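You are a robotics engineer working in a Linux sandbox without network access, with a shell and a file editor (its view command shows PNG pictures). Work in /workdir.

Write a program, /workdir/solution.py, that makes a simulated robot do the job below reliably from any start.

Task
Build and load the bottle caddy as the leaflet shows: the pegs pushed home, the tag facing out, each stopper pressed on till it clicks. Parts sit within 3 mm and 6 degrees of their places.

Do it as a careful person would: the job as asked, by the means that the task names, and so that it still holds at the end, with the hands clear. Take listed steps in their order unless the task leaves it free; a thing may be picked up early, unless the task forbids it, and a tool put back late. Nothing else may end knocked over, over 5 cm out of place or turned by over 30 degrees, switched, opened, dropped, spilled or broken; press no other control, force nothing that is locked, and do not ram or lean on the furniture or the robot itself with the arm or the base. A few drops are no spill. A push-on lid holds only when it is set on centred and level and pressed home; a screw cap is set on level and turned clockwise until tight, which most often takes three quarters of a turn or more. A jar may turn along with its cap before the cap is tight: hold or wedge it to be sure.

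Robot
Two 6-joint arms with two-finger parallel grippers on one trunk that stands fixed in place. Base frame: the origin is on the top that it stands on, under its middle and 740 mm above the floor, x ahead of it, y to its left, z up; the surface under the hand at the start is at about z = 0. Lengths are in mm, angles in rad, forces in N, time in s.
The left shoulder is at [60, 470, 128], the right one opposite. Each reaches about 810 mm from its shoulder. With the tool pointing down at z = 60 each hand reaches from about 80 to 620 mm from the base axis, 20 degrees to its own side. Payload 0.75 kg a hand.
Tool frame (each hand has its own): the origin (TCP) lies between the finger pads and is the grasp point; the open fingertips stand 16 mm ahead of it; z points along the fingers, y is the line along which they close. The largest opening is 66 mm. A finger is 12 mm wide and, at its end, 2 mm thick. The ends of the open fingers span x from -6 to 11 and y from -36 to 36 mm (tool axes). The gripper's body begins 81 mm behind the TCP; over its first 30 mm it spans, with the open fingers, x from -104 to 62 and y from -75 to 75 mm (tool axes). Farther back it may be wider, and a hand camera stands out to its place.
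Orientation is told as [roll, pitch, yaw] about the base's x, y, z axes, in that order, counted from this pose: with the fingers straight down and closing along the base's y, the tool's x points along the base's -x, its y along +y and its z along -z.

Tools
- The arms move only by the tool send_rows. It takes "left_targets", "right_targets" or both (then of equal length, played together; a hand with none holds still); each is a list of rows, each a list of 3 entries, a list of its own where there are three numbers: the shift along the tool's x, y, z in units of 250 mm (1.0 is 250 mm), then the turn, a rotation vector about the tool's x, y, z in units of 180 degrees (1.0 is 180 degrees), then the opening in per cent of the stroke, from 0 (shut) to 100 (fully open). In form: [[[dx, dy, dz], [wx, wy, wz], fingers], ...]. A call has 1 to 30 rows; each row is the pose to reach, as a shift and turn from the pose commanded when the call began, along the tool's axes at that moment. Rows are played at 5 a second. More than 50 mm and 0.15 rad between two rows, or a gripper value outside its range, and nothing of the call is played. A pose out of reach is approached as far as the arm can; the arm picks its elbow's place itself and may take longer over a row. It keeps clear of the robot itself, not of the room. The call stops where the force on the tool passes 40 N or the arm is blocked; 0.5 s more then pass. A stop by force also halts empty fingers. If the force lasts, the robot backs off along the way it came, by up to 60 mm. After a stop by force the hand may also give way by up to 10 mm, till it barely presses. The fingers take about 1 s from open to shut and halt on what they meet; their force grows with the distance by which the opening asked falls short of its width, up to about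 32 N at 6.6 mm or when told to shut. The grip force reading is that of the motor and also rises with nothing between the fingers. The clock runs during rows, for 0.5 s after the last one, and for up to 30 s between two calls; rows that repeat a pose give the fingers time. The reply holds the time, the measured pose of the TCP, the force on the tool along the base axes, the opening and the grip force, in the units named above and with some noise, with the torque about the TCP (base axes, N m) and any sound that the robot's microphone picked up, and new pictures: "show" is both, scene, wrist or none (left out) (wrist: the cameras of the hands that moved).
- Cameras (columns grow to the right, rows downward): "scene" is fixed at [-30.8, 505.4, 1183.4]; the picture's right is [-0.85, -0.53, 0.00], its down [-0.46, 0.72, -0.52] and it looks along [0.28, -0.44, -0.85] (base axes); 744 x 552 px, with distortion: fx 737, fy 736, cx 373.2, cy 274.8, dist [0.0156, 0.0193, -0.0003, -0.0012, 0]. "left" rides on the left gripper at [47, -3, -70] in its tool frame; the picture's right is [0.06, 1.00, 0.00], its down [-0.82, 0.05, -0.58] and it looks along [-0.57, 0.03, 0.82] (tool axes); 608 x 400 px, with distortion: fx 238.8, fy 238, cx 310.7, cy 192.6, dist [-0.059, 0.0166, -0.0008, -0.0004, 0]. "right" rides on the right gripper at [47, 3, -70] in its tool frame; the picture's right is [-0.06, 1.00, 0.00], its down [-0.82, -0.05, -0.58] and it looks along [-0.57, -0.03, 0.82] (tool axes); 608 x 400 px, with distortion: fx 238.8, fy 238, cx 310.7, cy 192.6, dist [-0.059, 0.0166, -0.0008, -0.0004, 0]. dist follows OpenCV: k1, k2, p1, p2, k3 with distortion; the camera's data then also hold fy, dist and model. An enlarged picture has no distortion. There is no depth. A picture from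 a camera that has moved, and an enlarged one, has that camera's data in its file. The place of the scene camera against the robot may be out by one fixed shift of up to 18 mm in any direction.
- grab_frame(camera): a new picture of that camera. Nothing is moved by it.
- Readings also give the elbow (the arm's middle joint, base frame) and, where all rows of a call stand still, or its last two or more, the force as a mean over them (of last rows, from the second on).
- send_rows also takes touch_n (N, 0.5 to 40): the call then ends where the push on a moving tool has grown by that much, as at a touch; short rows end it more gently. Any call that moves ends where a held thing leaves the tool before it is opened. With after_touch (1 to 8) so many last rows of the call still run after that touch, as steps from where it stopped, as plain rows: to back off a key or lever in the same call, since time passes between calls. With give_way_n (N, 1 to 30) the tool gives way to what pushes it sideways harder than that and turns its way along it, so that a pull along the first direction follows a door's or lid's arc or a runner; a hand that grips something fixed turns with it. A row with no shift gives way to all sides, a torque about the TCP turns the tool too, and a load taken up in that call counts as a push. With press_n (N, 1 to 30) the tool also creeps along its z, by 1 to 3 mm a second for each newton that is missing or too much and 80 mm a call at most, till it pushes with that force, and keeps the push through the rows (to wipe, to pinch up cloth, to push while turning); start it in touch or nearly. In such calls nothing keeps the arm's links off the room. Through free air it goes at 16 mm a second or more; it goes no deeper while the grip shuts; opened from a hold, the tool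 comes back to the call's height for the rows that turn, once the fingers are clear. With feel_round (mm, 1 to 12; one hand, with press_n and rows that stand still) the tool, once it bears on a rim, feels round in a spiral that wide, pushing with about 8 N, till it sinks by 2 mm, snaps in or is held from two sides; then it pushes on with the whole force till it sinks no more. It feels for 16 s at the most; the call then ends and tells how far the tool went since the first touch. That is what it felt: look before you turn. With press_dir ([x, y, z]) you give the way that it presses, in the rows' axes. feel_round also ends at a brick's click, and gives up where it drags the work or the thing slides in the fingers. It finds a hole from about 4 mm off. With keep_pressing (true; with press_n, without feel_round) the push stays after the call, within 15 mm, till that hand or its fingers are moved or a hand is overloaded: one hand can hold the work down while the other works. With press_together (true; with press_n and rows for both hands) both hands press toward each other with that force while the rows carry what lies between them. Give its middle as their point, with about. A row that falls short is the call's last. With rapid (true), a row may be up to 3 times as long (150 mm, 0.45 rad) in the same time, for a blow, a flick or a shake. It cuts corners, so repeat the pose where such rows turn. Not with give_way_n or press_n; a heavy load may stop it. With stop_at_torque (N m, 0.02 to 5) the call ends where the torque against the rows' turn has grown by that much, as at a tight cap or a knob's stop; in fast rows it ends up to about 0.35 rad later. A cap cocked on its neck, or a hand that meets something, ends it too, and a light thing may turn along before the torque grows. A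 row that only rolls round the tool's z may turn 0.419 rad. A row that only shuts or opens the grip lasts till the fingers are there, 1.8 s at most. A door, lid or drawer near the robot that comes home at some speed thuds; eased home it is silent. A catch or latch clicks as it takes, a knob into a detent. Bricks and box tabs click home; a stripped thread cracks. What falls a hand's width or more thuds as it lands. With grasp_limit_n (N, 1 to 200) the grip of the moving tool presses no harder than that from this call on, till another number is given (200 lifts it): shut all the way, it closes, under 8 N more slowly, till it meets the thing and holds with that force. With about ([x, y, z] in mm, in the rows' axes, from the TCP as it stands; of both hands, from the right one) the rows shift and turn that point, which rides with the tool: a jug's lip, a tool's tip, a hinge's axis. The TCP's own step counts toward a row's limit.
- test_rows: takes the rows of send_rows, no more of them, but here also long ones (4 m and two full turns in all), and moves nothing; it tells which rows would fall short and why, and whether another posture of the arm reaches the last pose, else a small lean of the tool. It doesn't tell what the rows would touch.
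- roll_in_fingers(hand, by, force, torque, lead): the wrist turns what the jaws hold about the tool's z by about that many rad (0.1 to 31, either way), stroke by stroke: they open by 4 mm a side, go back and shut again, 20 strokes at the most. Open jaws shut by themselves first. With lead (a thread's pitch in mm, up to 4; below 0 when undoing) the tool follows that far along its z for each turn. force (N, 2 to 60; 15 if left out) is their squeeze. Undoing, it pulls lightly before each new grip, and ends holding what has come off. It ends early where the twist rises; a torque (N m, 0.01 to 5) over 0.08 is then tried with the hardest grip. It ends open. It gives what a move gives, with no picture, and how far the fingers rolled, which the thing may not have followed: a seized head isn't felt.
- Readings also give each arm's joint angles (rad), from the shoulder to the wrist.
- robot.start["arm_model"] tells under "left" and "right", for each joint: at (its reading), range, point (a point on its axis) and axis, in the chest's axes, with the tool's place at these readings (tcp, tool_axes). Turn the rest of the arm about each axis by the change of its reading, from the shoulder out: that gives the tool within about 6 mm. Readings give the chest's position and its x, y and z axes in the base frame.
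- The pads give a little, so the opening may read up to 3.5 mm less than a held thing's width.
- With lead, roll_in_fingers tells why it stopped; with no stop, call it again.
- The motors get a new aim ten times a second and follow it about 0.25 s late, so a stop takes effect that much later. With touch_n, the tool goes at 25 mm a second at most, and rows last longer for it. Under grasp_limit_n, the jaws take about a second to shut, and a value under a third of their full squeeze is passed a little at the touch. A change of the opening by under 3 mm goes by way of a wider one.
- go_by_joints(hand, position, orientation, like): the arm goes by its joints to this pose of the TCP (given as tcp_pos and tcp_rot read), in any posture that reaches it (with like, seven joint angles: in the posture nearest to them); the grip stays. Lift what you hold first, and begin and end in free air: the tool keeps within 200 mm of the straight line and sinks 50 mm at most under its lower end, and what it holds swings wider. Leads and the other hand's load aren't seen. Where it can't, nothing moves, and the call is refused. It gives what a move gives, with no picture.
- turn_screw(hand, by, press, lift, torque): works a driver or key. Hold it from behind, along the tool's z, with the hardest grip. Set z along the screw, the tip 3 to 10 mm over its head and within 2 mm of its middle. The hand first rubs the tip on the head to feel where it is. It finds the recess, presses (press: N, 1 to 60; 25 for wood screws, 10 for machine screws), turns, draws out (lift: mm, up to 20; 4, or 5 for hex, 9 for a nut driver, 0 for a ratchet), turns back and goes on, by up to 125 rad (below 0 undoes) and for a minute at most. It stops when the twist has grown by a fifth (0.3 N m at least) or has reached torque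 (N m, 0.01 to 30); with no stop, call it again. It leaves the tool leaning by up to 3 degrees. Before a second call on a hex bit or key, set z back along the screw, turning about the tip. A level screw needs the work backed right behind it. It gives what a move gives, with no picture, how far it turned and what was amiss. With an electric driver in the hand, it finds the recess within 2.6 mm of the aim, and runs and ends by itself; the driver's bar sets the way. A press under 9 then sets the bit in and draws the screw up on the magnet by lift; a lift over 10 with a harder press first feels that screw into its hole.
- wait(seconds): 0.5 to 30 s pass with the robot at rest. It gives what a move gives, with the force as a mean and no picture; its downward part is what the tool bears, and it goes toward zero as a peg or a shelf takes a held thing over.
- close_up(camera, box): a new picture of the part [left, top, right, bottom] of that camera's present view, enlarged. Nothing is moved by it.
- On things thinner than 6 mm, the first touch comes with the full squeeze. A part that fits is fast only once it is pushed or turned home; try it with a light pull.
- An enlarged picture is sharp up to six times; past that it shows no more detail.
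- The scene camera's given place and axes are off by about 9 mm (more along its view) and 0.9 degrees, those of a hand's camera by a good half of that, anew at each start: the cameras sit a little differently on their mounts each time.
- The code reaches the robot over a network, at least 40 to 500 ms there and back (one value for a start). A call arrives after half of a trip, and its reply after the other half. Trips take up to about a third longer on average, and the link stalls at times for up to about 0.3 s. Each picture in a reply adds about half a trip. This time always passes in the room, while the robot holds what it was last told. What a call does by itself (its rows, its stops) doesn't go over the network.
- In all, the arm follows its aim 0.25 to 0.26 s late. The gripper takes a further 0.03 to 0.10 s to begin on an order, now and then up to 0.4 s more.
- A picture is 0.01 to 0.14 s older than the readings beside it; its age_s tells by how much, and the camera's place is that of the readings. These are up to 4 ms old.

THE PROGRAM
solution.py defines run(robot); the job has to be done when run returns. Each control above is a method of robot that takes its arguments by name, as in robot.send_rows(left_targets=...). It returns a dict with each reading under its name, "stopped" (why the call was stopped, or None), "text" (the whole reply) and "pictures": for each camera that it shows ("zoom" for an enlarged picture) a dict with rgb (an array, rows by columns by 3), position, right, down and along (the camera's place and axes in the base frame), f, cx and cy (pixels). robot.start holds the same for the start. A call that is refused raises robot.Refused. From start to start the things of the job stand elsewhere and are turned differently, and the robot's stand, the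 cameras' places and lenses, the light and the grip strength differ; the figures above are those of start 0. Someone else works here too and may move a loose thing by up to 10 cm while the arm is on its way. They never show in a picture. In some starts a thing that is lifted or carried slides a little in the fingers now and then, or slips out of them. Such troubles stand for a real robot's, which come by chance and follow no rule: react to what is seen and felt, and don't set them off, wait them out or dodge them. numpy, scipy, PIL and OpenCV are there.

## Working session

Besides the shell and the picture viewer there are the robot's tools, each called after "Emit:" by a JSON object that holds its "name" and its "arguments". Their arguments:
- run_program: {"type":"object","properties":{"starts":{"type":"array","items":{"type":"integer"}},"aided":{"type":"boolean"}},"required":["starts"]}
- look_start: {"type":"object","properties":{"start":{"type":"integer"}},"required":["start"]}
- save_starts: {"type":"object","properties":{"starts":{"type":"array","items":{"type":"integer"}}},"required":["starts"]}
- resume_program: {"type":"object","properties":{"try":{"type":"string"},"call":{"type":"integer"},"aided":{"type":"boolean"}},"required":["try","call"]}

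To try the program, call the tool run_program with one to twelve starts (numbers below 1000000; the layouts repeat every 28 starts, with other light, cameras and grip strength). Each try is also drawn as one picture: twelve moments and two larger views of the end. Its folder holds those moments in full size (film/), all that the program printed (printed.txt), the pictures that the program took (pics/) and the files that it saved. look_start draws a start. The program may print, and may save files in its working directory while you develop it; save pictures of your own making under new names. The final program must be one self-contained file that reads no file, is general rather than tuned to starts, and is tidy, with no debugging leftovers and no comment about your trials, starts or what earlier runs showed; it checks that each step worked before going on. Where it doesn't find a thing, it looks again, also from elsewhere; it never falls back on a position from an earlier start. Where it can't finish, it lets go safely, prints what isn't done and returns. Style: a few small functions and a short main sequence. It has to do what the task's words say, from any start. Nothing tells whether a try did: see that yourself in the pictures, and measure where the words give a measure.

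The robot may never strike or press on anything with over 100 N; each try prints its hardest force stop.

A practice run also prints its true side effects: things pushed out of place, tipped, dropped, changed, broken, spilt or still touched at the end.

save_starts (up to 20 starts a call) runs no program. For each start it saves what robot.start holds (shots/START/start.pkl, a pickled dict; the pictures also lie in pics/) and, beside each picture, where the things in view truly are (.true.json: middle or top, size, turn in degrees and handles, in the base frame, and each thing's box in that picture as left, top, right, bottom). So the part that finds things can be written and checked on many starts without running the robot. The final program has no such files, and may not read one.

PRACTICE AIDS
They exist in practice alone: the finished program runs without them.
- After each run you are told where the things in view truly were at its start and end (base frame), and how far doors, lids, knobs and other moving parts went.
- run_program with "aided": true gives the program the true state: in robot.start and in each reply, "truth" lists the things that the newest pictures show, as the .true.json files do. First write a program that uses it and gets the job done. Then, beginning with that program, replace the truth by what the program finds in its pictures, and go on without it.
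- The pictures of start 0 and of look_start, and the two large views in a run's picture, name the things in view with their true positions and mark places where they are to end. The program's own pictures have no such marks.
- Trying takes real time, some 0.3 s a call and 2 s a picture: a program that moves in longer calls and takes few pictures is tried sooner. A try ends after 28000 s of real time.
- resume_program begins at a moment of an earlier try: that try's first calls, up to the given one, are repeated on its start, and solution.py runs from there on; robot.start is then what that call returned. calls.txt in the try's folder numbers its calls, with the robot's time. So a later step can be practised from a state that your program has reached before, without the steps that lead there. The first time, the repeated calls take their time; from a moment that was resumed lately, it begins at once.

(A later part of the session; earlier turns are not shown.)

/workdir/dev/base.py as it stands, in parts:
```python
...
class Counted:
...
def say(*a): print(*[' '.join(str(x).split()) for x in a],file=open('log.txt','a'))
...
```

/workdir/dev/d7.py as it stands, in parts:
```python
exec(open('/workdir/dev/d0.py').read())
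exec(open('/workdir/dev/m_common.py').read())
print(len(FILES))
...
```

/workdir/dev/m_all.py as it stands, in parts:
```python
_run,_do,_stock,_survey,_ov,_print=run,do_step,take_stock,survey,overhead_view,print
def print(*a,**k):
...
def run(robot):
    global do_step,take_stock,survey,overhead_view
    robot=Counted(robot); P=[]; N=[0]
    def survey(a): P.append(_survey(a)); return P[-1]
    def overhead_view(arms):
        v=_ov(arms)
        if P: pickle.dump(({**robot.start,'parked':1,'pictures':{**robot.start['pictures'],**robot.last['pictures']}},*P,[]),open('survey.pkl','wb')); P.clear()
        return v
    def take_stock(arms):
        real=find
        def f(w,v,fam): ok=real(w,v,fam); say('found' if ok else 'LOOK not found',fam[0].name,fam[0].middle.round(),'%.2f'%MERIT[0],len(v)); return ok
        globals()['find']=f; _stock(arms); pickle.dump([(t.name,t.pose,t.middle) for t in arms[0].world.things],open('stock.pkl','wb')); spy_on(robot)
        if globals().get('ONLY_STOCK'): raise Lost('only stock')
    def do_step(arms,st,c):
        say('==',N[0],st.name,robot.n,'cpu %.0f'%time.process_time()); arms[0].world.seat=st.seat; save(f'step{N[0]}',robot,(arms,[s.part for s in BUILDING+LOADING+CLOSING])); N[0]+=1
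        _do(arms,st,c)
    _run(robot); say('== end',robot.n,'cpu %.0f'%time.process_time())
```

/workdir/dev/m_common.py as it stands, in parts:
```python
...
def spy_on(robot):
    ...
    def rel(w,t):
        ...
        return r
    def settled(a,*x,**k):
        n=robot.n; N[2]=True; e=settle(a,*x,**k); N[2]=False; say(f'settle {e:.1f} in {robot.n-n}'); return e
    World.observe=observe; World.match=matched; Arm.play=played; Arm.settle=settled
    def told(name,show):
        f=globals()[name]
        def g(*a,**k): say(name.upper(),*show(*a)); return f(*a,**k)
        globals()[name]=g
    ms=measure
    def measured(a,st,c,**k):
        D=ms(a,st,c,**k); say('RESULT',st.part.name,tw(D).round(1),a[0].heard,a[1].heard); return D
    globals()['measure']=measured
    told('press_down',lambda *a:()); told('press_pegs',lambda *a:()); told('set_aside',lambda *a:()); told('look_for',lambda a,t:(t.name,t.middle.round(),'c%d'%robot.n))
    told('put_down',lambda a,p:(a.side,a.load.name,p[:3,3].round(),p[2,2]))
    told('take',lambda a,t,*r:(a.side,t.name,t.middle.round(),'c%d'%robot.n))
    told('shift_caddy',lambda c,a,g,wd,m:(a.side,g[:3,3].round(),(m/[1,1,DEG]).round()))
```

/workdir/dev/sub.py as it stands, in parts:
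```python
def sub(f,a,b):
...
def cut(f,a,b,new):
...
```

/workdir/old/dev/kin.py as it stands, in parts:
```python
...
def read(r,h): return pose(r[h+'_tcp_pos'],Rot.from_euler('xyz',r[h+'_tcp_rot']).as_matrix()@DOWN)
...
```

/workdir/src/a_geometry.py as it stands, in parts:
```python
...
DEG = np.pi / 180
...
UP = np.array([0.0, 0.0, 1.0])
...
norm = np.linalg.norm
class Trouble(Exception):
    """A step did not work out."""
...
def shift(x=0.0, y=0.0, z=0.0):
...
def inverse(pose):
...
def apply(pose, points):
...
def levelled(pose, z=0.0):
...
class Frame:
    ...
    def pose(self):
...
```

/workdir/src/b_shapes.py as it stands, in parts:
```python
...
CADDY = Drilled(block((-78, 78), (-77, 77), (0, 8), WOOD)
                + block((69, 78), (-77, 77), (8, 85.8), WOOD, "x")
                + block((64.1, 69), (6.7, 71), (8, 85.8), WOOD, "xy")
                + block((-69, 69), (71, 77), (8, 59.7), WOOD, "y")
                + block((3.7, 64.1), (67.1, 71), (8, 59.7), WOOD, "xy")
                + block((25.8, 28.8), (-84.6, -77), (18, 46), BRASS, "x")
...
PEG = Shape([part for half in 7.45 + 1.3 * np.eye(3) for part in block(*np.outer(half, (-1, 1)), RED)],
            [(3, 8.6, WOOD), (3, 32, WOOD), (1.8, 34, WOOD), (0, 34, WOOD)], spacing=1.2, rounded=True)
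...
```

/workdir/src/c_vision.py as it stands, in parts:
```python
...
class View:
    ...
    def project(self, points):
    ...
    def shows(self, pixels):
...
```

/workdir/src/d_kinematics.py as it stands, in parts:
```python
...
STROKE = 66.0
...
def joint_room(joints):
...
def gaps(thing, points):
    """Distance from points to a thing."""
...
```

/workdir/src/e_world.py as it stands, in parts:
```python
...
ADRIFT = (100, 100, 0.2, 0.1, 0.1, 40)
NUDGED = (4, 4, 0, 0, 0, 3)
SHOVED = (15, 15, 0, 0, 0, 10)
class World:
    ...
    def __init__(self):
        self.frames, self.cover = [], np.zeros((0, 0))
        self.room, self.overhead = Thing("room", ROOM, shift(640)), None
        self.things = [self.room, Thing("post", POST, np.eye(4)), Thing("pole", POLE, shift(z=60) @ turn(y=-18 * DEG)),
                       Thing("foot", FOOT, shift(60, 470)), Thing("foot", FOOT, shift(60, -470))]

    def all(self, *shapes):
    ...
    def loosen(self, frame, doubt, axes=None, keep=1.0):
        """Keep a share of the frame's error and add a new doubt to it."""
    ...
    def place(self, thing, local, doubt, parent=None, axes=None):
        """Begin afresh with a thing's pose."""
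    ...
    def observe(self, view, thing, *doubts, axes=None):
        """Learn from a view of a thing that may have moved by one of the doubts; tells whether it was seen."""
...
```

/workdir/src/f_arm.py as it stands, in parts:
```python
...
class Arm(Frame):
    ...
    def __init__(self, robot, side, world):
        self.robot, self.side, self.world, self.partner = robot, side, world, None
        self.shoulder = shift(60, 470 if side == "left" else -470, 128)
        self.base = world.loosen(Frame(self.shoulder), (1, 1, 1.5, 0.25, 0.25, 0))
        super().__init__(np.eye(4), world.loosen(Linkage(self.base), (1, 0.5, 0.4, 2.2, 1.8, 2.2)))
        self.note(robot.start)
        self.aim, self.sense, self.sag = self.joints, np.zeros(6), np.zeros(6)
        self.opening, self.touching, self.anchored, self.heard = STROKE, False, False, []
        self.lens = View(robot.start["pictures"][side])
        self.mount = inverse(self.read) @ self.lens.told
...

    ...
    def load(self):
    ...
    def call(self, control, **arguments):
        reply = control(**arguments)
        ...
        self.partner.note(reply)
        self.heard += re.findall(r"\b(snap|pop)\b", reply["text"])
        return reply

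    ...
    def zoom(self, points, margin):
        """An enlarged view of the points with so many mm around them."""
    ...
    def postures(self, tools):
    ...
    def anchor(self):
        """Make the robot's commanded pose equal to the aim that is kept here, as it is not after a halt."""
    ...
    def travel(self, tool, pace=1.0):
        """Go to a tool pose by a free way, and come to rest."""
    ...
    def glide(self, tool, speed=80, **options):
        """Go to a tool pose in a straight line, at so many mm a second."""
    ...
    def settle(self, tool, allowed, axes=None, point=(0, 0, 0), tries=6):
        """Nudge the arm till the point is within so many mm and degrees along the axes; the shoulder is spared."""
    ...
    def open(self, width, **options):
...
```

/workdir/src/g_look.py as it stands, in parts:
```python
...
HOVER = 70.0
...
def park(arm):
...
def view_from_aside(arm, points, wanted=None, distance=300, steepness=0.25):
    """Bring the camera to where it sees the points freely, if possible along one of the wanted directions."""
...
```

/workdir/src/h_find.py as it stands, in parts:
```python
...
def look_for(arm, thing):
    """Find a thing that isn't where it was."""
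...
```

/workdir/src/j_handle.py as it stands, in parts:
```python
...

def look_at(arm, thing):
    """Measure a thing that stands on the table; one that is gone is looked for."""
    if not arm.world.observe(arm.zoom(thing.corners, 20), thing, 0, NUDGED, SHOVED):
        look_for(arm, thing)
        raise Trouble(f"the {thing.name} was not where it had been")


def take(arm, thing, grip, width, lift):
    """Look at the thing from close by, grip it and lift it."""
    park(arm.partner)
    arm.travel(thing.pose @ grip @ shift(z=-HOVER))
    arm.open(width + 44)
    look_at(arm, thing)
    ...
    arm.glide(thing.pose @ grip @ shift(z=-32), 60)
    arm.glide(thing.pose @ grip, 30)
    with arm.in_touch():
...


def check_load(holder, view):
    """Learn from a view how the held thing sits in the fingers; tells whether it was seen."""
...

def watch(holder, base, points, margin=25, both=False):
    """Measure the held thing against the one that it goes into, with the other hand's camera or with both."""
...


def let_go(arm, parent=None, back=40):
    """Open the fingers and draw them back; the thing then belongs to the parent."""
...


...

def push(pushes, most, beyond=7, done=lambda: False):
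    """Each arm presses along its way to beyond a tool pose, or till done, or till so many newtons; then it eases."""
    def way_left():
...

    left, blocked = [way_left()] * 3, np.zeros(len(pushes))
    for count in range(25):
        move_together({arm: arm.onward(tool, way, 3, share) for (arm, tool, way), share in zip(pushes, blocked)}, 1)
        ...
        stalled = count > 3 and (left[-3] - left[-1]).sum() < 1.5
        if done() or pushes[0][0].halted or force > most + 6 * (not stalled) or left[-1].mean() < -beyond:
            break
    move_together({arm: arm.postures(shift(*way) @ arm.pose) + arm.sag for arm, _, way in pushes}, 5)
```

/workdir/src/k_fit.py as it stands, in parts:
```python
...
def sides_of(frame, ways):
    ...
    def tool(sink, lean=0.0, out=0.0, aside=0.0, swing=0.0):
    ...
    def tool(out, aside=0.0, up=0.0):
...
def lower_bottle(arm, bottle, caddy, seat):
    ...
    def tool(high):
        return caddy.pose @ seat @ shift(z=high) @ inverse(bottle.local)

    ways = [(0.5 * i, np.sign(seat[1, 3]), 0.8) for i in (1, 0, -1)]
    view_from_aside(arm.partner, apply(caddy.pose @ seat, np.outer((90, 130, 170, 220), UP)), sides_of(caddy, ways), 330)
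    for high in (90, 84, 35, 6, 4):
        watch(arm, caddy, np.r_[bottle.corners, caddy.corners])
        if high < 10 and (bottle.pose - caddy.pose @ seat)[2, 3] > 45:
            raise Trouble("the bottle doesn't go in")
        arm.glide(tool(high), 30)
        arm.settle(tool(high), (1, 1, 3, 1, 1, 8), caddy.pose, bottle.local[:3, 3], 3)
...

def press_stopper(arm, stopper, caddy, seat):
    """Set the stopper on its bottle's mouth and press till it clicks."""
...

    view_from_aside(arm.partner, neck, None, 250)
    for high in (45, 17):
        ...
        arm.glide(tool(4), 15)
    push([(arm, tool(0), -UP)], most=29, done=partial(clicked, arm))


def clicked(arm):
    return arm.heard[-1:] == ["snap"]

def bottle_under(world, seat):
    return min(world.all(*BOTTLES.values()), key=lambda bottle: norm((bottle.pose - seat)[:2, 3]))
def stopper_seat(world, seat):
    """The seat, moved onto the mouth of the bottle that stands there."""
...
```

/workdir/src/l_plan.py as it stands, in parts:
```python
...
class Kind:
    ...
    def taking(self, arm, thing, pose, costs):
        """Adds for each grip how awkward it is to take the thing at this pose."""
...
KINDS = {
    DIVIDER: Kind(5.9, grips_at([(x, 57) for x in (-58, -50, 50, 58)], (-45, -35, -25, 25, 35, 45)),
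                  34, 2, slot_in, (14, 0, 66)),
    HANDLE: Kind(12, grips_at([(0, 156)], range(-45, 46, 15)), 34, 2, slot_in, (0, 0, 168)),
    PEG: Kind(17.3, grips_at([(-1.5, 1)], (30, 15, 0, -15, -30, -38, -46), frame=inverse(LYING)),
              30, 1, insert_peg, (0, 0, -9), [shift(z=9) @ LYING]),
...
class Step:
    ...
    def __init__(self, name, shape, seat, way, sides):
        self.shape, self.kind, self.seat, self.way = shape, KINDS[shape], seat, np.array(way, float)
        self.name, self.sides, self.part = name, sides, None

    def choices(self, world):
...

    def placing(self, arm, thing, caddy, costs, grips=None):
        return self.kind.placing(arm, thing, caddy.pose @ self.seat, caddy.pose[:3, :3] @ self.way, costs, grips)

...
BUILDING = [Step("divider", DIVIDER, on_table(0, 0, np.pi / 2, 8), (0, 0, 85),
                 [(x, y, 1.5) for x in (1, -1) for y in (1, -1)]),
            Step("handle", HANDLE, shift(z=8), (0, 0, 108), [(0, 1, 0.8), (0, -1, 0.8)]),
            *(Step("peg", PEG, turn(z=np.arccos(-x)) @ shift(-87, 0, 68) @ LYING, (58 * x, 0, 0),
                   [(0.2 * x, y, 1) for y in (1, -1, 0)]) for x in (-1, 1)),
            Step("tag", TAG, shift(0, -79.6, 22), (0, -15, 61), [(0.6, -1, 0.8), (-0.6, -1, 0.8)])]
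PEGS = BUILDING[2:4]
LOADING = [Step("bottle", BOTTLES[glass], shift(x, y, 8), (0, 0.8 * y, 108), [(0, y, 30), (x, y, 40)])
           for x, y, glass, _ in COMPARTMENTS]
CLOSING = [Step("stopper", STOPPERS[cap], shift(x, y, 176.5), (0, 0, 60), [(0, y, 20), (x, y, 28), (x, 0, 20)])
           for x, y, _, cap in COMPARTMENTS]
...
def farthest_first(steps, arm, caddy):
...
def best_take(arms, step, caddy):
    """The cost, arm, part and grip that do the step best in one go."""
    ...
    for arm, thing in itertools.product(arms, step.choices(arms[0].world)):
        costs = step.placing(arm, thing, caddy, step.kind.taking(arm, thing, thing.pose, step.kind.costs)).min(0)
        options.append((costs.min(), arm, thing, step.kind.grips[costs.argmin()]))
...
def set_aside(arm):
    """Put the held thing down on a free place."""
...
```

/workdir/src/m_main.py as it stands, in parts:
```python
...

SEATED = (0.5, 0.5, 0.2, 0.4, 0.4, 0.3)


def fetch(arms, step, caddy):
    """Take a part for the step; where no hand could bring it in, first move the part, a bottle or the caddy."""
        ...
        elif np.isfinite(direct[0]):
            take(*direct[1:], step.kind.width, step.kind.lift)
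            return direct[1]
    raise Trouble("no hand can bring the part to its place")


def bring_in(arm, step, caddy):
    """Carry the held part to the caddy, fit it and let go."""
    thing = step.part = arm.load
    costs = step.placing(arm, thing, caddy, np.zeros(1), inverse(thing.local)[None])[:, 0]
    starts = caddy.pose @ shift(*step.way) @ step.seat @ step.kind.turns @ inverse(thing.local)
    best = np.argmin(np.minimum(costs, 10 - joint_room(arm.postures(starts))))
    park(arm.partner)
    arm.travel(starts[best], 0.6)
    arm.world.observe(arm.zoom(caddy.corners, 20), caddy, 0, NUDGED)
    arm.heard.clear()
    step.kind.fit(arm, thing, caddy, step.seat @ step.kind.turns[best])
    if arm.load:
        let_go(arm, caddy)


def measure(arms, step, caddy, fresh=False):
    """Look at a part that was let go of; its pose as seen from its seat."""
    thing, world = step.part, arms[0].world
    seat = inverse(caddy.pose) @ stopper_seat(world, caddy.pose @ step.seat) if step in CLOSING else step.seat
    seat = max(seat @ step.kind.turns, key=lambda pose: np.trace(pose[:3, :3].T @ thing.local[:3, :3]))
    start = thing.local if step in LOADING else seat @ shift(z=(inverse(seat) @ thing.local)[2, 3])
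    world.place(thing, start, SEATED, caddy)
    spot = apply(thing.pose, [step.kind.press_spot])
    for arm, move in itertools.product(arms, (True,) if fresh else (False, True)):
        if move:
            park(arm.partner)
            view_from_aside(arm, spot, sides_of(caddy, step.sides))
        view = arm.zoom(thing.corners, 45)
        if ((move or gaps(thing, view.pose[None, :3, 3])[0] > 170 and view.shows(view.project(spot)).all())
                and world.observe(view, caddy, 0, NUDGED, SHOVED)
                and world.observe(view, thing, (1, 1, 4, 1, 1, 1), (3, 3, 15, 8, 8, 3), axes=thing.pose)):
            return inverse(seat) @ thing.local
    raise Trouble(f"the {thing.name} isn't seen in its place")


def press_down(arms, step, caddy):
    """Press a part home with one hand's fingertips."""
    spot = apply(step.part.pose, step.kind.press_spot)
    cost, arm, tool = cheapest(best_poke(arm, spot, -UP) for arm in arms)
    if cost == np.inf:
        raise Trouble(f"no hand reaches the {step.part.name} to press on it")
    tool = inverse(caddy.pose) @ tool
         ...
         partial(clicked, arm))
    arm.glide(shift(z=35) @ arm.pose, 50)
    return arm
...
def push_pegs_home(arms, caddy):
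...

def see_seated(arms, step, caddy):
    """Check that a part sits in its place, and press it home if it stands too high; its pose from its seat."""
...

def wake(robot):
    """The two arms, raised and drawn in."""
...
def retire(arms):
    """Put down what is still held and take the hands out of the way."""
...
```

```bash
cd /workdir && python3 - <<'E'
exec(open('dev/sub.py').read())
sub('src/f_arm.py',"self.opening, self.touching, self.anchored, self.heard = STROKE, False, False, []","self.opening, self.touching, self.anchored = STROKE, False, False")
sub('src/f_arm.py',"self.heard += re","self.world.heard += re")
sub('src/e_world.py',"self.frames, self.cover = [], np.zeros((0, 0))","self.frames, self.cover, self.heard = [], np.zeros((0, 0)), []")
cut('src/j_handle.py',"def look_at","def take(",'''def look_at(arm, thing):
    """Measure a thing that stands on the table, in the stand or in the caddy; one that is gone is looked for."""
    world, view = arm.world, arm.zoom(thing.corners, 20)
    if thing.parent:
        world.observe(view, thing.parent, 0, NUDGED, SHOVED)
        world.loosen(thing, RATTLED, thing.pose)
    if not world.observe(view, thing, 0, NUDGED, SHOVED):
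        look_for(arm, thing)
        raise Trouble(f"the {thing.name} was not where it had been")


''')
sub('src/e_world.py',"NUDGED = (4","RATTLED = (1.5, 0.7, 0.3, 2, 0.5, 0.7)\nNUDGED = (4")
sub('src/j_handle.py',"""    left, blocked = [way_left()] * 3, np.zeros(len(pushes))
""","""    first, heard = pushes[0][0], len(pushes[0][0].world.heard)
    left, blocked = [way_left()] * 3, np.zeros(len(pushes))
""")
sub('src/j_handle.py',"""        if done() or pushes[0][0].halted or force > most + 6 * (not stalled) or left[-1].mean() < -beyond:
""","""        clicked = first.world.heard[heard:][-1:] == ["snap"]
        if clicked or first.halted or force > most + 6 * (not stalled) or left[-1].mean() < -beyond:
""")
sub('src/j_handle.py',"def push(pushes, most, beyond=7, done=lambda: False):","def push(pushes, most, beyond=7):")
sub('src/j_handle.py',"or till done, or till so many newtons; then it eases","or till a click or so many newtons; then it eases")
cut('src/k_fit.py',"    for high in (90, 84, 35, 6, 4):","def press_stopper",'''    for high in (high for high in (90, 84, 35, 7, 1.5) if high < height() + 15):
        watch(arm, caddy, np.r_[bottle.corners, caddy.corners], both=high == 7)
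        if height() > high + 70 or high < 10 and height() > 45:
            raise Trouble("the bottle doesn't go in")
        arm.glide(tool(high), min(30, 10 + high))
        arm.settle(tool(high), (0.9, 0.9, min(3, high), 1, 1, 8), caddy.pose, bottle.local[:3, 3], 3 if high > 2 else 6)


''')
sub('src/k_fit.py',"""        return caddy.pose @ seat @ shift(z=high) @ inverse(bottle.local)

""","""        return caddy.pose @ seat @ shift(z=high) @ inverse(bottle.local)

    def height():
        return (bottle.pose - caddy.pose @ seat)[2, 3]

""")
sub('src/k_fit.py',"if height() > high + 70 or high < 10 and height() > 45:","if high < 10 and height() > 45:")
sub('src/k_fit.py',", most=29, done=partial(clicked, arm))",", most=29)")
cut('src/k_fit.py',"def clicked","def bottle_under","")
sub('src/l_plan.py',"""        self.name, self.sides, self.part = name, sides, None
""","""        self.name, self.sides, self.costs = name, sides, self.kind.costs.copy()
        self.part, self.askew, self.heard = None, False, []
""")
sub('src/l_plan.py',"""    def placing(self, arm, thing, caddy, costs, grips=None):
        return self""","""    def turned(self, caddy):
        \"\"\"The seat in the one of its turns that is nearest to the part's.\"\"\"
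        spin = (inverse(caddy.pose) @ self.part.pose)[:3, :3]
        return max(self.seat @ self.kind.turns, key=lambda seat: np.trace(seat[:3, :3].T @ spin))

    def placing(self, arm, thing, caddy, costs, grips=None):
        return self""")
sub('src/l_plan.py',"step.kind.taking(arm, thing, thing.pose, step.kind.costs)).min(0)","step.kind.taking(arm, thing, thing.pose, step.costs)).min(0)")
sub('src/m_main.py',"""            take(*direct[1:], step.kind.width, step.kind.lift)
            return direct[1]
""","""            return take_part(step, *direct[1:], step.kind.lift)
""")
sub('src/m_main.py',"def fetch(",'''def take_part(step, arm, thing, grip, lift):
    """Take the step's part; should that have to be done again, another grip is preferred."""
    step.costs += 0.4 * (step.kind.grips == grip).all((1, 2))
    take(arm, thing, grip, step.kind.width, lift)
    step.part, step.askew = thing, False
    return arm


def fetch(''')
cut('src/m_main.py',"def bring_in","def press_down",'''def bring_in(arm, step, caddy):
    """Carry the held part to where its way into the caddy begins."""
    grip = inverse(step.part.local)
    costs = step.placing(arm, step.part, caddy, np.zeros(1), grip[None])[:, 0]
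    starts = caddy.pose @ shift(*step.way) @ step.seat @ step.kind.turns @ grip
    park(arm.partner)
    arm.travel(starts[np.argmin(np.minimum(costs, 10 - joint_room(arm.postures(starts))))], 0.6)
    arm.world.observe(arm.zoom(caddy.corners, 20), caddy, 0, NUDGED)


def put_in(arms, step, caddy):
    """Fit the step's part, be it on the table, in a hand or askew in its seat; returns the arm that did it."""
    if step.askew:
        cost, *how = best_take(arms, step, caddy)
        if cost == np.inf:
            raise Trouble(f"no hand can grip the {step.part.name} to set it right")
        arm = take_part(step, *how, 8)
    else:
        arm = next((arm for arm in arms if arm.load), None) or fetch(arms, step, caddy)
        bring_in(arm, step, caddy)
    step.kind.fit(arm, step.part, caddy, step.turned(caddy))
    let_go(arm, caddy)
    return arm


def measure(arms, step, caddy):
    """Look at a part that was let go of; its pose as seen from its seat."""
    thing, world, seat = step.part, arms[0].world, step.turned(caddy)
    if step in CLOSING:
        seat = inverse(caddy.pose) @ stopper_seat(world, caddy.pose @ seat)
    start, doubt = seat @ shift(z=(inverse(seat) @ thing.local)[2, 3]), (1, 1, 4, 1, 1, 1)
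    if step in LOADING:
        start, doubt = levelled(thing.local, seat[2, 3]), (2, 2, 0, 0, 0, 0)
    world.place(thing, start, SEATED, caddy)
    spot = apply(thing.pose, [step.kind.press_spot])
    for arm, move in itertools.product(arms, (False, True)):
        if move:
            park(arm.partner)
            view_from_aside(arm, spot, sides_of(caddy, step.sides))
        view = arm.zoom(thing.corners, 45)
        if ((move or gaps(thing, view.pose[None, :3, 3])[0] > 170 and view.shows(view.project(spot)).all())
                and world.observe(view, bottle_under(world, thing.pose) if step in CLOSING else caddy, 0, NUDGED, SHOVED)
                and world.observe(view, thing, doubt, (3, 3, 15, 8, 8, 3), axes=thing.pose)):
            return inverse(seat) @ thing.local
    raise Trouble(f"the {thing.name} isn't seen in its place")


''')
cut('src/m_main.py',"    arm.heard.clear()\n    push(","    arm.glide(shift(z=35)","""    push([(arm, caddy.pose @ tool, -UP)], 29 if step in CLOSING else 16, (step.part.local - step.seat)[2, 3] + 7)
""")
cut('src/m_main.py',"def see_seated","def wake",'''def see_seated(arms, step, caddy, leeway):
    """Check that a part sits in its place, and press it home if it stands too high or hasn't clicked."""
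    for pressed in range(3):
        offset = measure(arms, step, caddy)
        high = offset[2, 3]
        if step in LOADING and norm(offset[:3, 3]) > leeway or offset[2, 2] < np.cos(9 * DEG) and step in CLOSING:
            break
        if step in CLOSING:
            if high < (3.5 if step.heard[-1:] == ["snap"] else 1.5 if pressed else -np.inf):
                return
        elif step in PEGS or high < leeway:
            if step in BUILDING and step not in PEGS:
                arms[0].world.place(step.part, step.turned(caddy), SEATED, caddy)
            return
        arm = press_down(arms, step, caddy)
        arms = [arm.partner, arm]
    step.askew = step not in BUILDING
    raise Trouble(f"the {step.part.name} doesn't sit right")


def draw_back(arm, caddy):
    """Move the hand straight back, or its load straight out, till it is clear or the arm's reach ends."""
    thing, way = arm.load, -arm.pose[:3, 2]
    if thing:
        way = -thing.pose[:3, 2] if thing.shape is PEG and gaps(caddy, thing.corners).min() < 5 else UP
    tools = np.array([shift(*far * way) @ arm.pose for far in range(0, 121 if thing else 71, 10)])
    joints = arm.postures(tools)
    room = arm.room(joints, load=thing and (thing.shape, thing.local), partner=False)
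    reached = np.cumprod(joint_room(joints) >= min(-0.1, joint_room(joints[0])))
    best = np.argmax(np.minimum(room, 12)[:reached.sum()])
    if best:
        arm.glide(tools[best], 30)


def recover(arm, step, caddy, regrip):
    """After trouble: draw the hand back, look for what it has lost, and put down what it shouldn't keep."""
    thing = arm.load
    if thing and arm.width < KINDS[thing.shape].width / 2 - 0.5:
        arm.world.place(thing, levelled(thing.pose), ADRIFT)
    if not arm.anchored:
        arm.anchor()
    if not arm.load and arm.opening < arm.width + 2:
        arm.open(arm.width + 16)
    draw_back(arm, caddy)
    if thing and not arm.load:
        arm.open(STROKE)
        look_for(arm, thing)
    elif thing and KINDS[thing.shape].rests and (regrip or thing is not step.part):
        set_aside(arm)


def do_step(arms, step, caddy):
    """Bring one part to its place and see that it sits there, trying again after trouble."""
    arms[0].world.heard, arm = step.heard, arms[1]
    for attempt in range(8):
        try:
            for hand in arms if attempt else ():
                recover(hand, step, caddy, regrip=attempt % 2 == 0)
            if step.part is None or step.part.parent is not caddy or step.askew:
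                arm = put_in(arms, step, caddy)
            see_seated([arm.partner, arm], step, caddy, leeway=min(2.9, 2 + 0.3 * attempt))
            if step is PEGS[-1]:
                push_pegs_home(arms, caddy)
            return
        except (Trouble, arm.robot.Refused) as trouble:
            print(f"{step.name}: {trouble}")
    raise Trouble("too many attempts went wrong")


''')
sub('src/m_main.py',"""        if cost == np.inf:
            raise Trouble(f"no hand can grip""","""        step.askew = False
        if cost == np.inf:
            raise Trouble(f"no hand can grip""")
sub('src/m_main.py',"step.part, step.askew = thing, False","step.part = thing")
sub('dev/m_common.py',"a[0].heard,a[1].heard","a[0].world.heard")
sub('dev/m_all.py',"    robot=Counted(robot); P=[]; N=[0]\n","""    robot=Counted(robot); P=[]; N=[0]
    def resume():
        arms,parts=load('/workdir/runs/%s/step%d.ck'%RESUME,robot); w=arms[0].world; c,=w.all(CADDY); N[0]=RESUME[1]; spy_on(robot)
        for s,p in zip(BUILDING+LOADING+CLOSING,parts): s.part=p
        try:
            for st in [s for s in BUILDING+farthest_first(LOADING,arms[1],c)+farthest_first(CLOSING,arms[1],c) if not s.part][:globals().get('STEPS',99)]: do_step(arms,st,c)
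        except (Trouble,Lost) as e: print('Stopped',e)
        retire(arms)
""")
sub('dev/m_all.py',"    _run(robot); say","    resume() if robot.start['time_s']>5 else _run(robot); say")
sub('dev/m_common.py',"    ms=measure\n","""    mt=move_together
    def moved(aims,rows):
        mt(aims,rows)
        for a in aims: say(f'c{robot.n} P',np.round(a.reply.get(a.side+'_mean force',[0,0,0])),rel(a.world,a.load) if a.load else apply(inverse(a.world.all(CADDY)[0].pose)@a.pose,(3,0,16)).round(1),a.world.heard or '','EXTRA '+str(a.reply['stopped']) if a.halted else '')
    globals()['move_together']=moved
    ms=measure
""")
E
sed -i 's/SEATED = (0.5, 0.5, 0.2, 0.4, 0.4, 0.3)/SEATED = (0.5, 0.5, 0.2, 0.2, 0.2, 0.3)/' src/m_main.py
echo "RESUME=('018_start32',7); STEPS=4" > /tmp/r.py; ./build.sh dev/m_common.py dev/m_all.py /tmp/r.py
```

```text
(no output)
```

Emit:
{"name": "resume_program", "arguments": {"try": "018_start32", "call": 361}}

```text
start 32: the program ran to its end; ended at 987 s after 173 calls; force stops 0; side effects: none; picture: runs/019_start32/film.png
truly, at the start (base frame, mm): bottle caddy middle [274.0, 64.0, 43.0], turned 121.0 degrees; cross divider middle [312.0, 261.0, 41.0], turned 1.0 degrees; handle board middle [367.0, 263.0, 92.0], turned -89.0 degrees; chalk tag middle [262.0, 260.0, 39.0], turned -89.0 degrees; locking peg middle [441.0, 237.0, 9.0], turned 0.0 degrees; locking peg middle [456.0, 70.0, 9.0], turned 149.0 degrees; small brown bottle middle [486.0, -149.0, 89.0], turned 11.0 degrees; small brown bottle middle [385.0, -132.0, 89.0], turned 149.0 degrees; small green bottle middle [252.0, -163.0, 89.0], turned 163.0 degrees; small green bottle middle [146.0, -274.0, 89.0], turned -152.0 degrees; yellow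 stopper middle [331.0, -277.0, 14.0], turned -107.0 degrees; yellow stopper middle [249.0, -293.0, 14.0], turned -168.0 degrees; white stopper middle [481.0, -390.0, 14.0], turned -121.0 degrees; white stopper middle [393.0, -276.0, 14.0], turned 125.0 degrees; stopper block middle [338.0, -365.0, 8.0], turned -90.0 degrees; slotted board stand middle [317.0, 262.0, 15.0], turned -89.0 degrees
truly, at the end (base frame, mm): bottle caddy middle [282.0, 63.0, 43.0], turned 106.0 degrees; cross divider middle [278.0, 62.0, 41.0], turned 106.0 degrees; handle board middle [278.0, 62.0, 92.0], turned -74.0 degrees; chalk tag middle [355.0, 83.0, 53.0], turned 106.0 degrees; locking peg middle [299.0, -9.0, 68.0], turned 105.0 degrees; locking peg middle [257.0, 134.0, 68.0], turned -74.0 degrees; small brown bottle middle [323.0, 39.0, 97.0], turned -8.0 degrees; small brown bottle middle [235.0, 85.0, 97.0], turned 177.0 degrees; small green bottle middle [301.0, 106.0, 97.0], turned 150.0 degrees; small green bottle middle [252.0, 19.0, 97.0], turned -136.0 degrees; yellow stopper middle [235.0, 85.0, 191.0], turned 97.0 degrees; yellow stopper middle [249.0, -293.0, 14.0], turned -168.0 degrees; white stopper middle [481.0, -390.0, 14.0], turned -121.0 degrees; white stopper middle [301.0, 106.0, 191.0], turned 72.0 degrees; stopper block middle [338.0, -365.0, 8.0], turned -90.0 degrees; slotted board stand middle [307.0, 262.0, 15.0], turned -89.0 degrees
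stopper: the fingers missed the yellow stopper
stopper: the stopper isn't seen at the bottle
```

```bash
cd /workdir; grep -E "RESULT|^==" runs/019_start32/log.txt; sed -n '/^== 9/,$p' runs/019_start32/log.txt | cut -c1-135 | grep -v -E "caddy|KEYS"
```

```text
== 7 bottle 361 cpu 1
RESULT brown bottle [-0.6 -1.3 0. 0.4 0.2 -0.2] []
== 8 bottle 401 cpu 6
RESULT green bottle [ 1.8 -0.4 0. -0. -0.1 -0.1] []
== 9 stopper 434 cpu 11
RESULT white stopper [ 0.3 0.5 1.1 -0.1 0.4 0. ] ['snap']
== 10 stopper 464 cpu 13
RESULT yellow stopper [ 0. 0.5 -0.4 0.4 0.5 0. ] ['snap']
== end 534 cpu 21
== 9 stopper 434 cpu 11
TAKE right white stopper [ 396. -275. 14.] c435
o21 c439 stopper 0.95 /117 s2.6 [ 0.8 0.5 -2.1 -0.2 0.5 -0.1]  
settle 0.7 in 1
c443 F [ 5. 1. -1.] 
o22 c445 stopper 0.71 0.71 0.70 /93 s1.5 [-1.6 -0.5 0.3 1.3 -1.6 0. ]  rel [-391.7 16.3 -149.8 0.1 -1.4 -8.1]
o24 c450 bottle 0.97 /33 s1.9 [-2.9 1.4 1. 0.4 -0.1 0. ]  
o25 c451 bottle 0.68 0.70 /96 s1.5 [ 1.7 0.8 -0.4 -0.1 -0.5 0.3]  
o25 c451 stopper 0.88 /40 s1.4 [ 0.2 -0.5 0.2 -1.4 0.7 -0.1]  rel [-0.9 0.6 62.2 1.1 1. 0.1]
o26 c453 bottle 0.89 /44 s1.3 [-0.2 1.8 0.3 0.6 -0.1 0. ]  
o27 c454 bottle 0.69 0.68 /95 s0.8 [ 0.2 -0.7 -0.2 -0.2 -0. -0. ]  
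o27 c454 stopper 0.94 /33 s0.6 [-0.3 -0.3 -0.2 -0.6 0.8 -0. ]  rel [ 3.4 2.7 43.5 0.8 0.7 -0.5]
settle 0.5 in 1
c457 F [-0. -3. -2.] rel [ 2. 3.5 3.5 0. -0.3 0.1]
c458 P [-2. -4. 0.] rel [ 1.5 3.8 3. 0.2 -0. 0.1]  
c459 P [0. 0. 4.] rel [ 1.9 3.4 3. -0.1 -0.3 -0.4]  
c460 P [-1. -3. 4.] rel [ 1.2 3.5 1.5 -0.1 0. -0.3] ['snap'] 
c461 P [ 2. 6. -0.] rel [ 0.7 3.3 1.1 -0. 0.1 -0.2] ['snap'] 
c462 F [ 4. 11. 2.] rel [ 0.3 1.9 1.5 -0.2 0. -0.5]
o28 c464 bottle 0.69 0.68 0.69 /88 s0.3 [-0.1 0.1 0.1 -0. 0. -0. ]  
o28 c464 stopper 0.94 /110 s1.0 [ 0.1 1.3 0.8 -0.1 0.5 0. ]  
RESULT white stopper [ 0.3 0.5 1.1 -0.1 0.4 0. ] ['snap']
== 10 stopper 464 cpu 13
TAKE right yellow stopper [ 335. -290. 14.] c465
o29 c469 stopper 0.05 0.95 /111 s3.9 [11.4 9.2 -1.5 -0.1 0.1 -0. ]  
settle 0.4 in 2
c474 F [ 2. 1. -6.] 
c475 F [-6. -1. 0.] 
c476 F [ 1. 1. -7.] 
TROUBLE stopper: the fingers missed the yellow stopper
LOOK_FOR yellow stopper [ 334. -277. 14.] c479
o30 c481 stopper 0.93 /121 s1.8 [-3.4 -0.8 -1.9 0.1 -0.3 0. ]  
o31 c481 stopper 0.72 /133 s0.5 [-0.5 -0.3 -0.2 0. -0. -0. ]  
TAKE right yellow stopper [ 294. -228. 14.] c481
o32 c484 stopper 0.96 /111 s1.7 [ 0.1 -1.1 -1.4 -0.2 0.3 -0.1]  
settle 0.8 in 2
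c489 F [3. 5. 0.] 
o33 c491 stopper 0.86 0.86 0.86 /92 s0.5 [-0.4 0.1 -0.7 -0. 0.6 0. ]  rel [-316.1 30.4 -151.3 -0.1 -0.3 5.3]
o35 c495 bottle 0.75 /59 s2.3 [ 1.1 -0.4 0. -0.6 0.2 -0. ]  
o36 c496 bottle 0.47 0.46 /113 s1.8 [-2.7 -0.7 1.9 -0.1 0.4 0. ] NOT SEEN 
TROUBLE stopper: the stopper isn't seen at the bottle
SET_ASIDE
PUT_DOWN right yellow stopper [ 157. -101. 0.] 1.0
o37 c501 stopper 0.97 /37 s1.4 [-1.7 -0.5 -0.2 1. 1. 0.2]  rel [-155.8 123.2 -136.1 -1.1 -0.1 -5.1]
c503 F [ 2. -0. 8.] rel [-159.2 127. -177.4 -0. -0.1 -5.6]
c504 F [ 1. 0. -0.] rel [-159.1 127. -177.4 -0.1 -0.1 -5.6]
TAKE left yellow stopper [ 157. -101. 14.] c506
o38 c510 stopper 0.89 /109 s1.6 [-1.9 -0.1 -1.5 -0. -0.3 0. ]  
settle 0.8 in 0
c513 F [-1. 10. 2.] 
o39 c515 stopper 0.92 /75 s1.1 [ 0.9 -0.4 -1.6 -0.4 -1.1 -0. ]  rel [-157.6 126.5 -157.5 -0.2 -1.2 -5.2]
o41 c520 bottle 0.53 /53 s3.1 [-1.2 -0.7 1.7 -0.4 -0.1 -0. ] NOT SEEN 
o42 c521 bottle 0.84 0.83 /77 s1.4 [ 1.4 0. 0.1 0.2 -0.4 -0.1]  
o42 c521 stopper 0.91 /74 s2.4 [ 2.8 -2.1 -0.5 -0.1 -0. 0. ]  rel [-0.8 0. 58.5 -0.5 -0.7 -0.3]
o43 c523 bottle 0.67 /61 s1.6 [-1.3 -0.1 0.2 0.2 -0.1 -0. ]  
o44 c524 bottle 0.83 0.83 /76 s1.9 [ 1.6 0.7 0.1 0. -0.2 0.1]  
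o44 c524 stopper 0.91 /75 s1.3 [-0.2 -0.6 -0.2 -0.6 -0.5 -0. ]  rel [-1.1 -1.2 45.4 -0.5 -0.5 -0.2]
settle 0.5 in 1
c527 F [ 2. -1. 5.] rel [ 0. -1.1 2.6 0.2 0.2 0.1]
c528 P [-0. 1. 5.] rel [-0.2 -1.7 0.2 0. 0.1 -0.2] ['snap'] 
c529 P [ 0. -1. 2.] rel [-0.1 -2.2 0.1 0.2 0.1 -0.2] ['snap'] 
c530 F [ 2. -5. 4.] rel [-2.3 -2.2 0.3 0.2 0.5 -0.2]
o45 c532 bottle 0.88 /57 s1.0 [-0.2 0. 0.1 -0.1 -0.1 0. ]  
o45 c532 stopper 0.97 /111 s1.2 [ 0.1 0.4 -0.8 0.7 1. 0. ]  
RESULT yellow stopper [ 0. 0.5 -0.4 0.4 0.5 0. ] ['snap']
== end 534 cpu 21
```

```bash
cd /workdir && rm -f v/a.png; python3 mont.py v/a.png 2 1.1 runs/019_start32/o_0{25,36,41,42}.png
```

```text
(no output)
```

View /workdir/v/a.png

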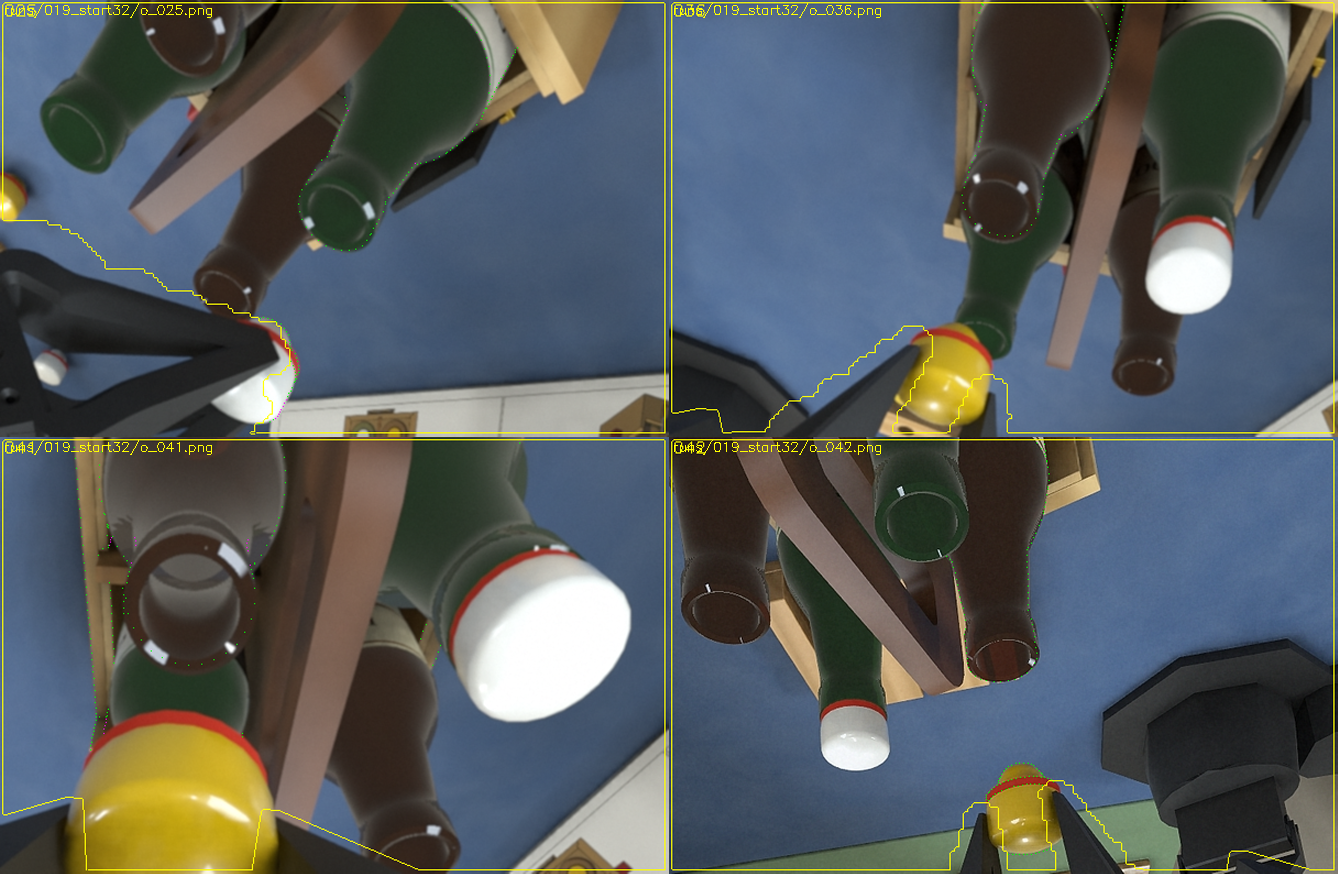

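```bash
cd /workdir
python3 - <<'E'
exec(open('dev/sub.py').read())
cut('src/j_handle.py',"def look_at","    arm.glide(thing.pose @ grip, 30)",'''def in_sight(arm, thing):
    """Measure a thing that stands on the table, in the stand or in the caddy; tells whether it was seen."""
    world, view = arm.world, arm.zoom(thing.corners, 20)
    if thing.parent:
        world.observe(view, thing.parent, 0, NUDGED, SHOVED)
        world.loosen(thing, RATTLED, thing.pose)
    return world.observe(view, thing, 0, NUDGED, SHOVED)


def look_at(arm, thing):
    if not in_sight(arm, thing):
        look_for(arm, thing)
        raise Trouble(f"the {thing.name} was not where it had been")


def take(arm, thing, grip, width, lift):
    """Look at the thing from close by, grip it and lift it."""
    park(arm.partner)
    arm.travel(thing.pose @ grip @ shift(z=-HOVER))
    arm.open(width + 44)
    look_at(arm, thing)
    arm.glide(thing.pose @ grip @ shift(z=-34), 60)
    if not in_sight(arm, thing):
        arm.glide(thing.pose @ grip @ shift(z=-HOVER), 60)
        look_at(arm, thing)
    arm.opening = width + 18
    arm.glide(thing.pose @ grip @ shift(z=-30), 40)
''')
cut('src/j_handle.py',"def watch(","def let_go",'''def watch(holder, caddy, points, margin=25, both=False, bottle=None):
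    """Measure the held thing against the caddy, or a bottle in it, with the other hand's camera or with both."""
    thing, world, place_seen, thing_seen = holder.load, holder.world, False, False
    if holder.width < 1:
        raise Trouble(f"the {thing.name} has slipped out")
    for arm in (holder.partner, holder):
        if both or not (place_seen and thing_seen):
            view = arm.zoom(points, margin)
            place_seen |= world.observe(view, caddy, *([0] if place_seen else [NUDGED, SHOVED]))
            place_seen |= bool(bottle) and world.observe(view, bottle, (0.7, 0.7, 0, 0, 0, 0))
            thing_seen |= world.observe(view, thing) if thing_seen else check_load(holder, view)
    if not (place_seen and thing_seen):
        raise Trouble(f"the {thing.name} isn't seen at the caddy")


''')
cut('src/k_fit.py',"    view_from_aside(arm.partner, neck, None, 250)","        arm.glide(tool(high), 30)",'''    view_from_aside(arm.partner, neck, sides_of(caddy, past_neighbours(*seat[:2, 3])), 270)
    for high in (45, 17):
        watch(arm, caddy, np.r_[neck, stopper.corners, bottle.corners], 30, True, bottle)
''')
sub('src/k_fit.py',"def press_stopper",'''def past_neighbours(x, y):
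    """Directions from which no other bottle is before or behind the one that stands at x, y in the caddy."""
    return [(-0.7 * x, y, 25), (x, -0.6 * y, 25)]


def press_stopper''')
sub('src/l_plan.py',"[(0, y, 20), (x, y, 28), (x, 0, 20)])","past_neighbours(x, y))")
cut('src/m_main.py',"        if ((move or gaps","            return inverse(seat)",'''        if not move and (gaps(thing, view.pose[None, :3, 3])[0] < 170 or not view.shows(view.project(spot)).all()):
            continue
        place_seen = world.observe(view, caddy, 0, NUDGED, SHOVED)
        place_seen |= step in CLOSING and world.observe(view, bottle_under(world, thing.pose))
        if place_seen and world.observe(view, thing, doubt, (3, 3, 15, 8, 8, 3), axes=thing.pose):
''')
E
./build.sh dev/m_common.py dev/m_all.py
```

```text
(no output)
```

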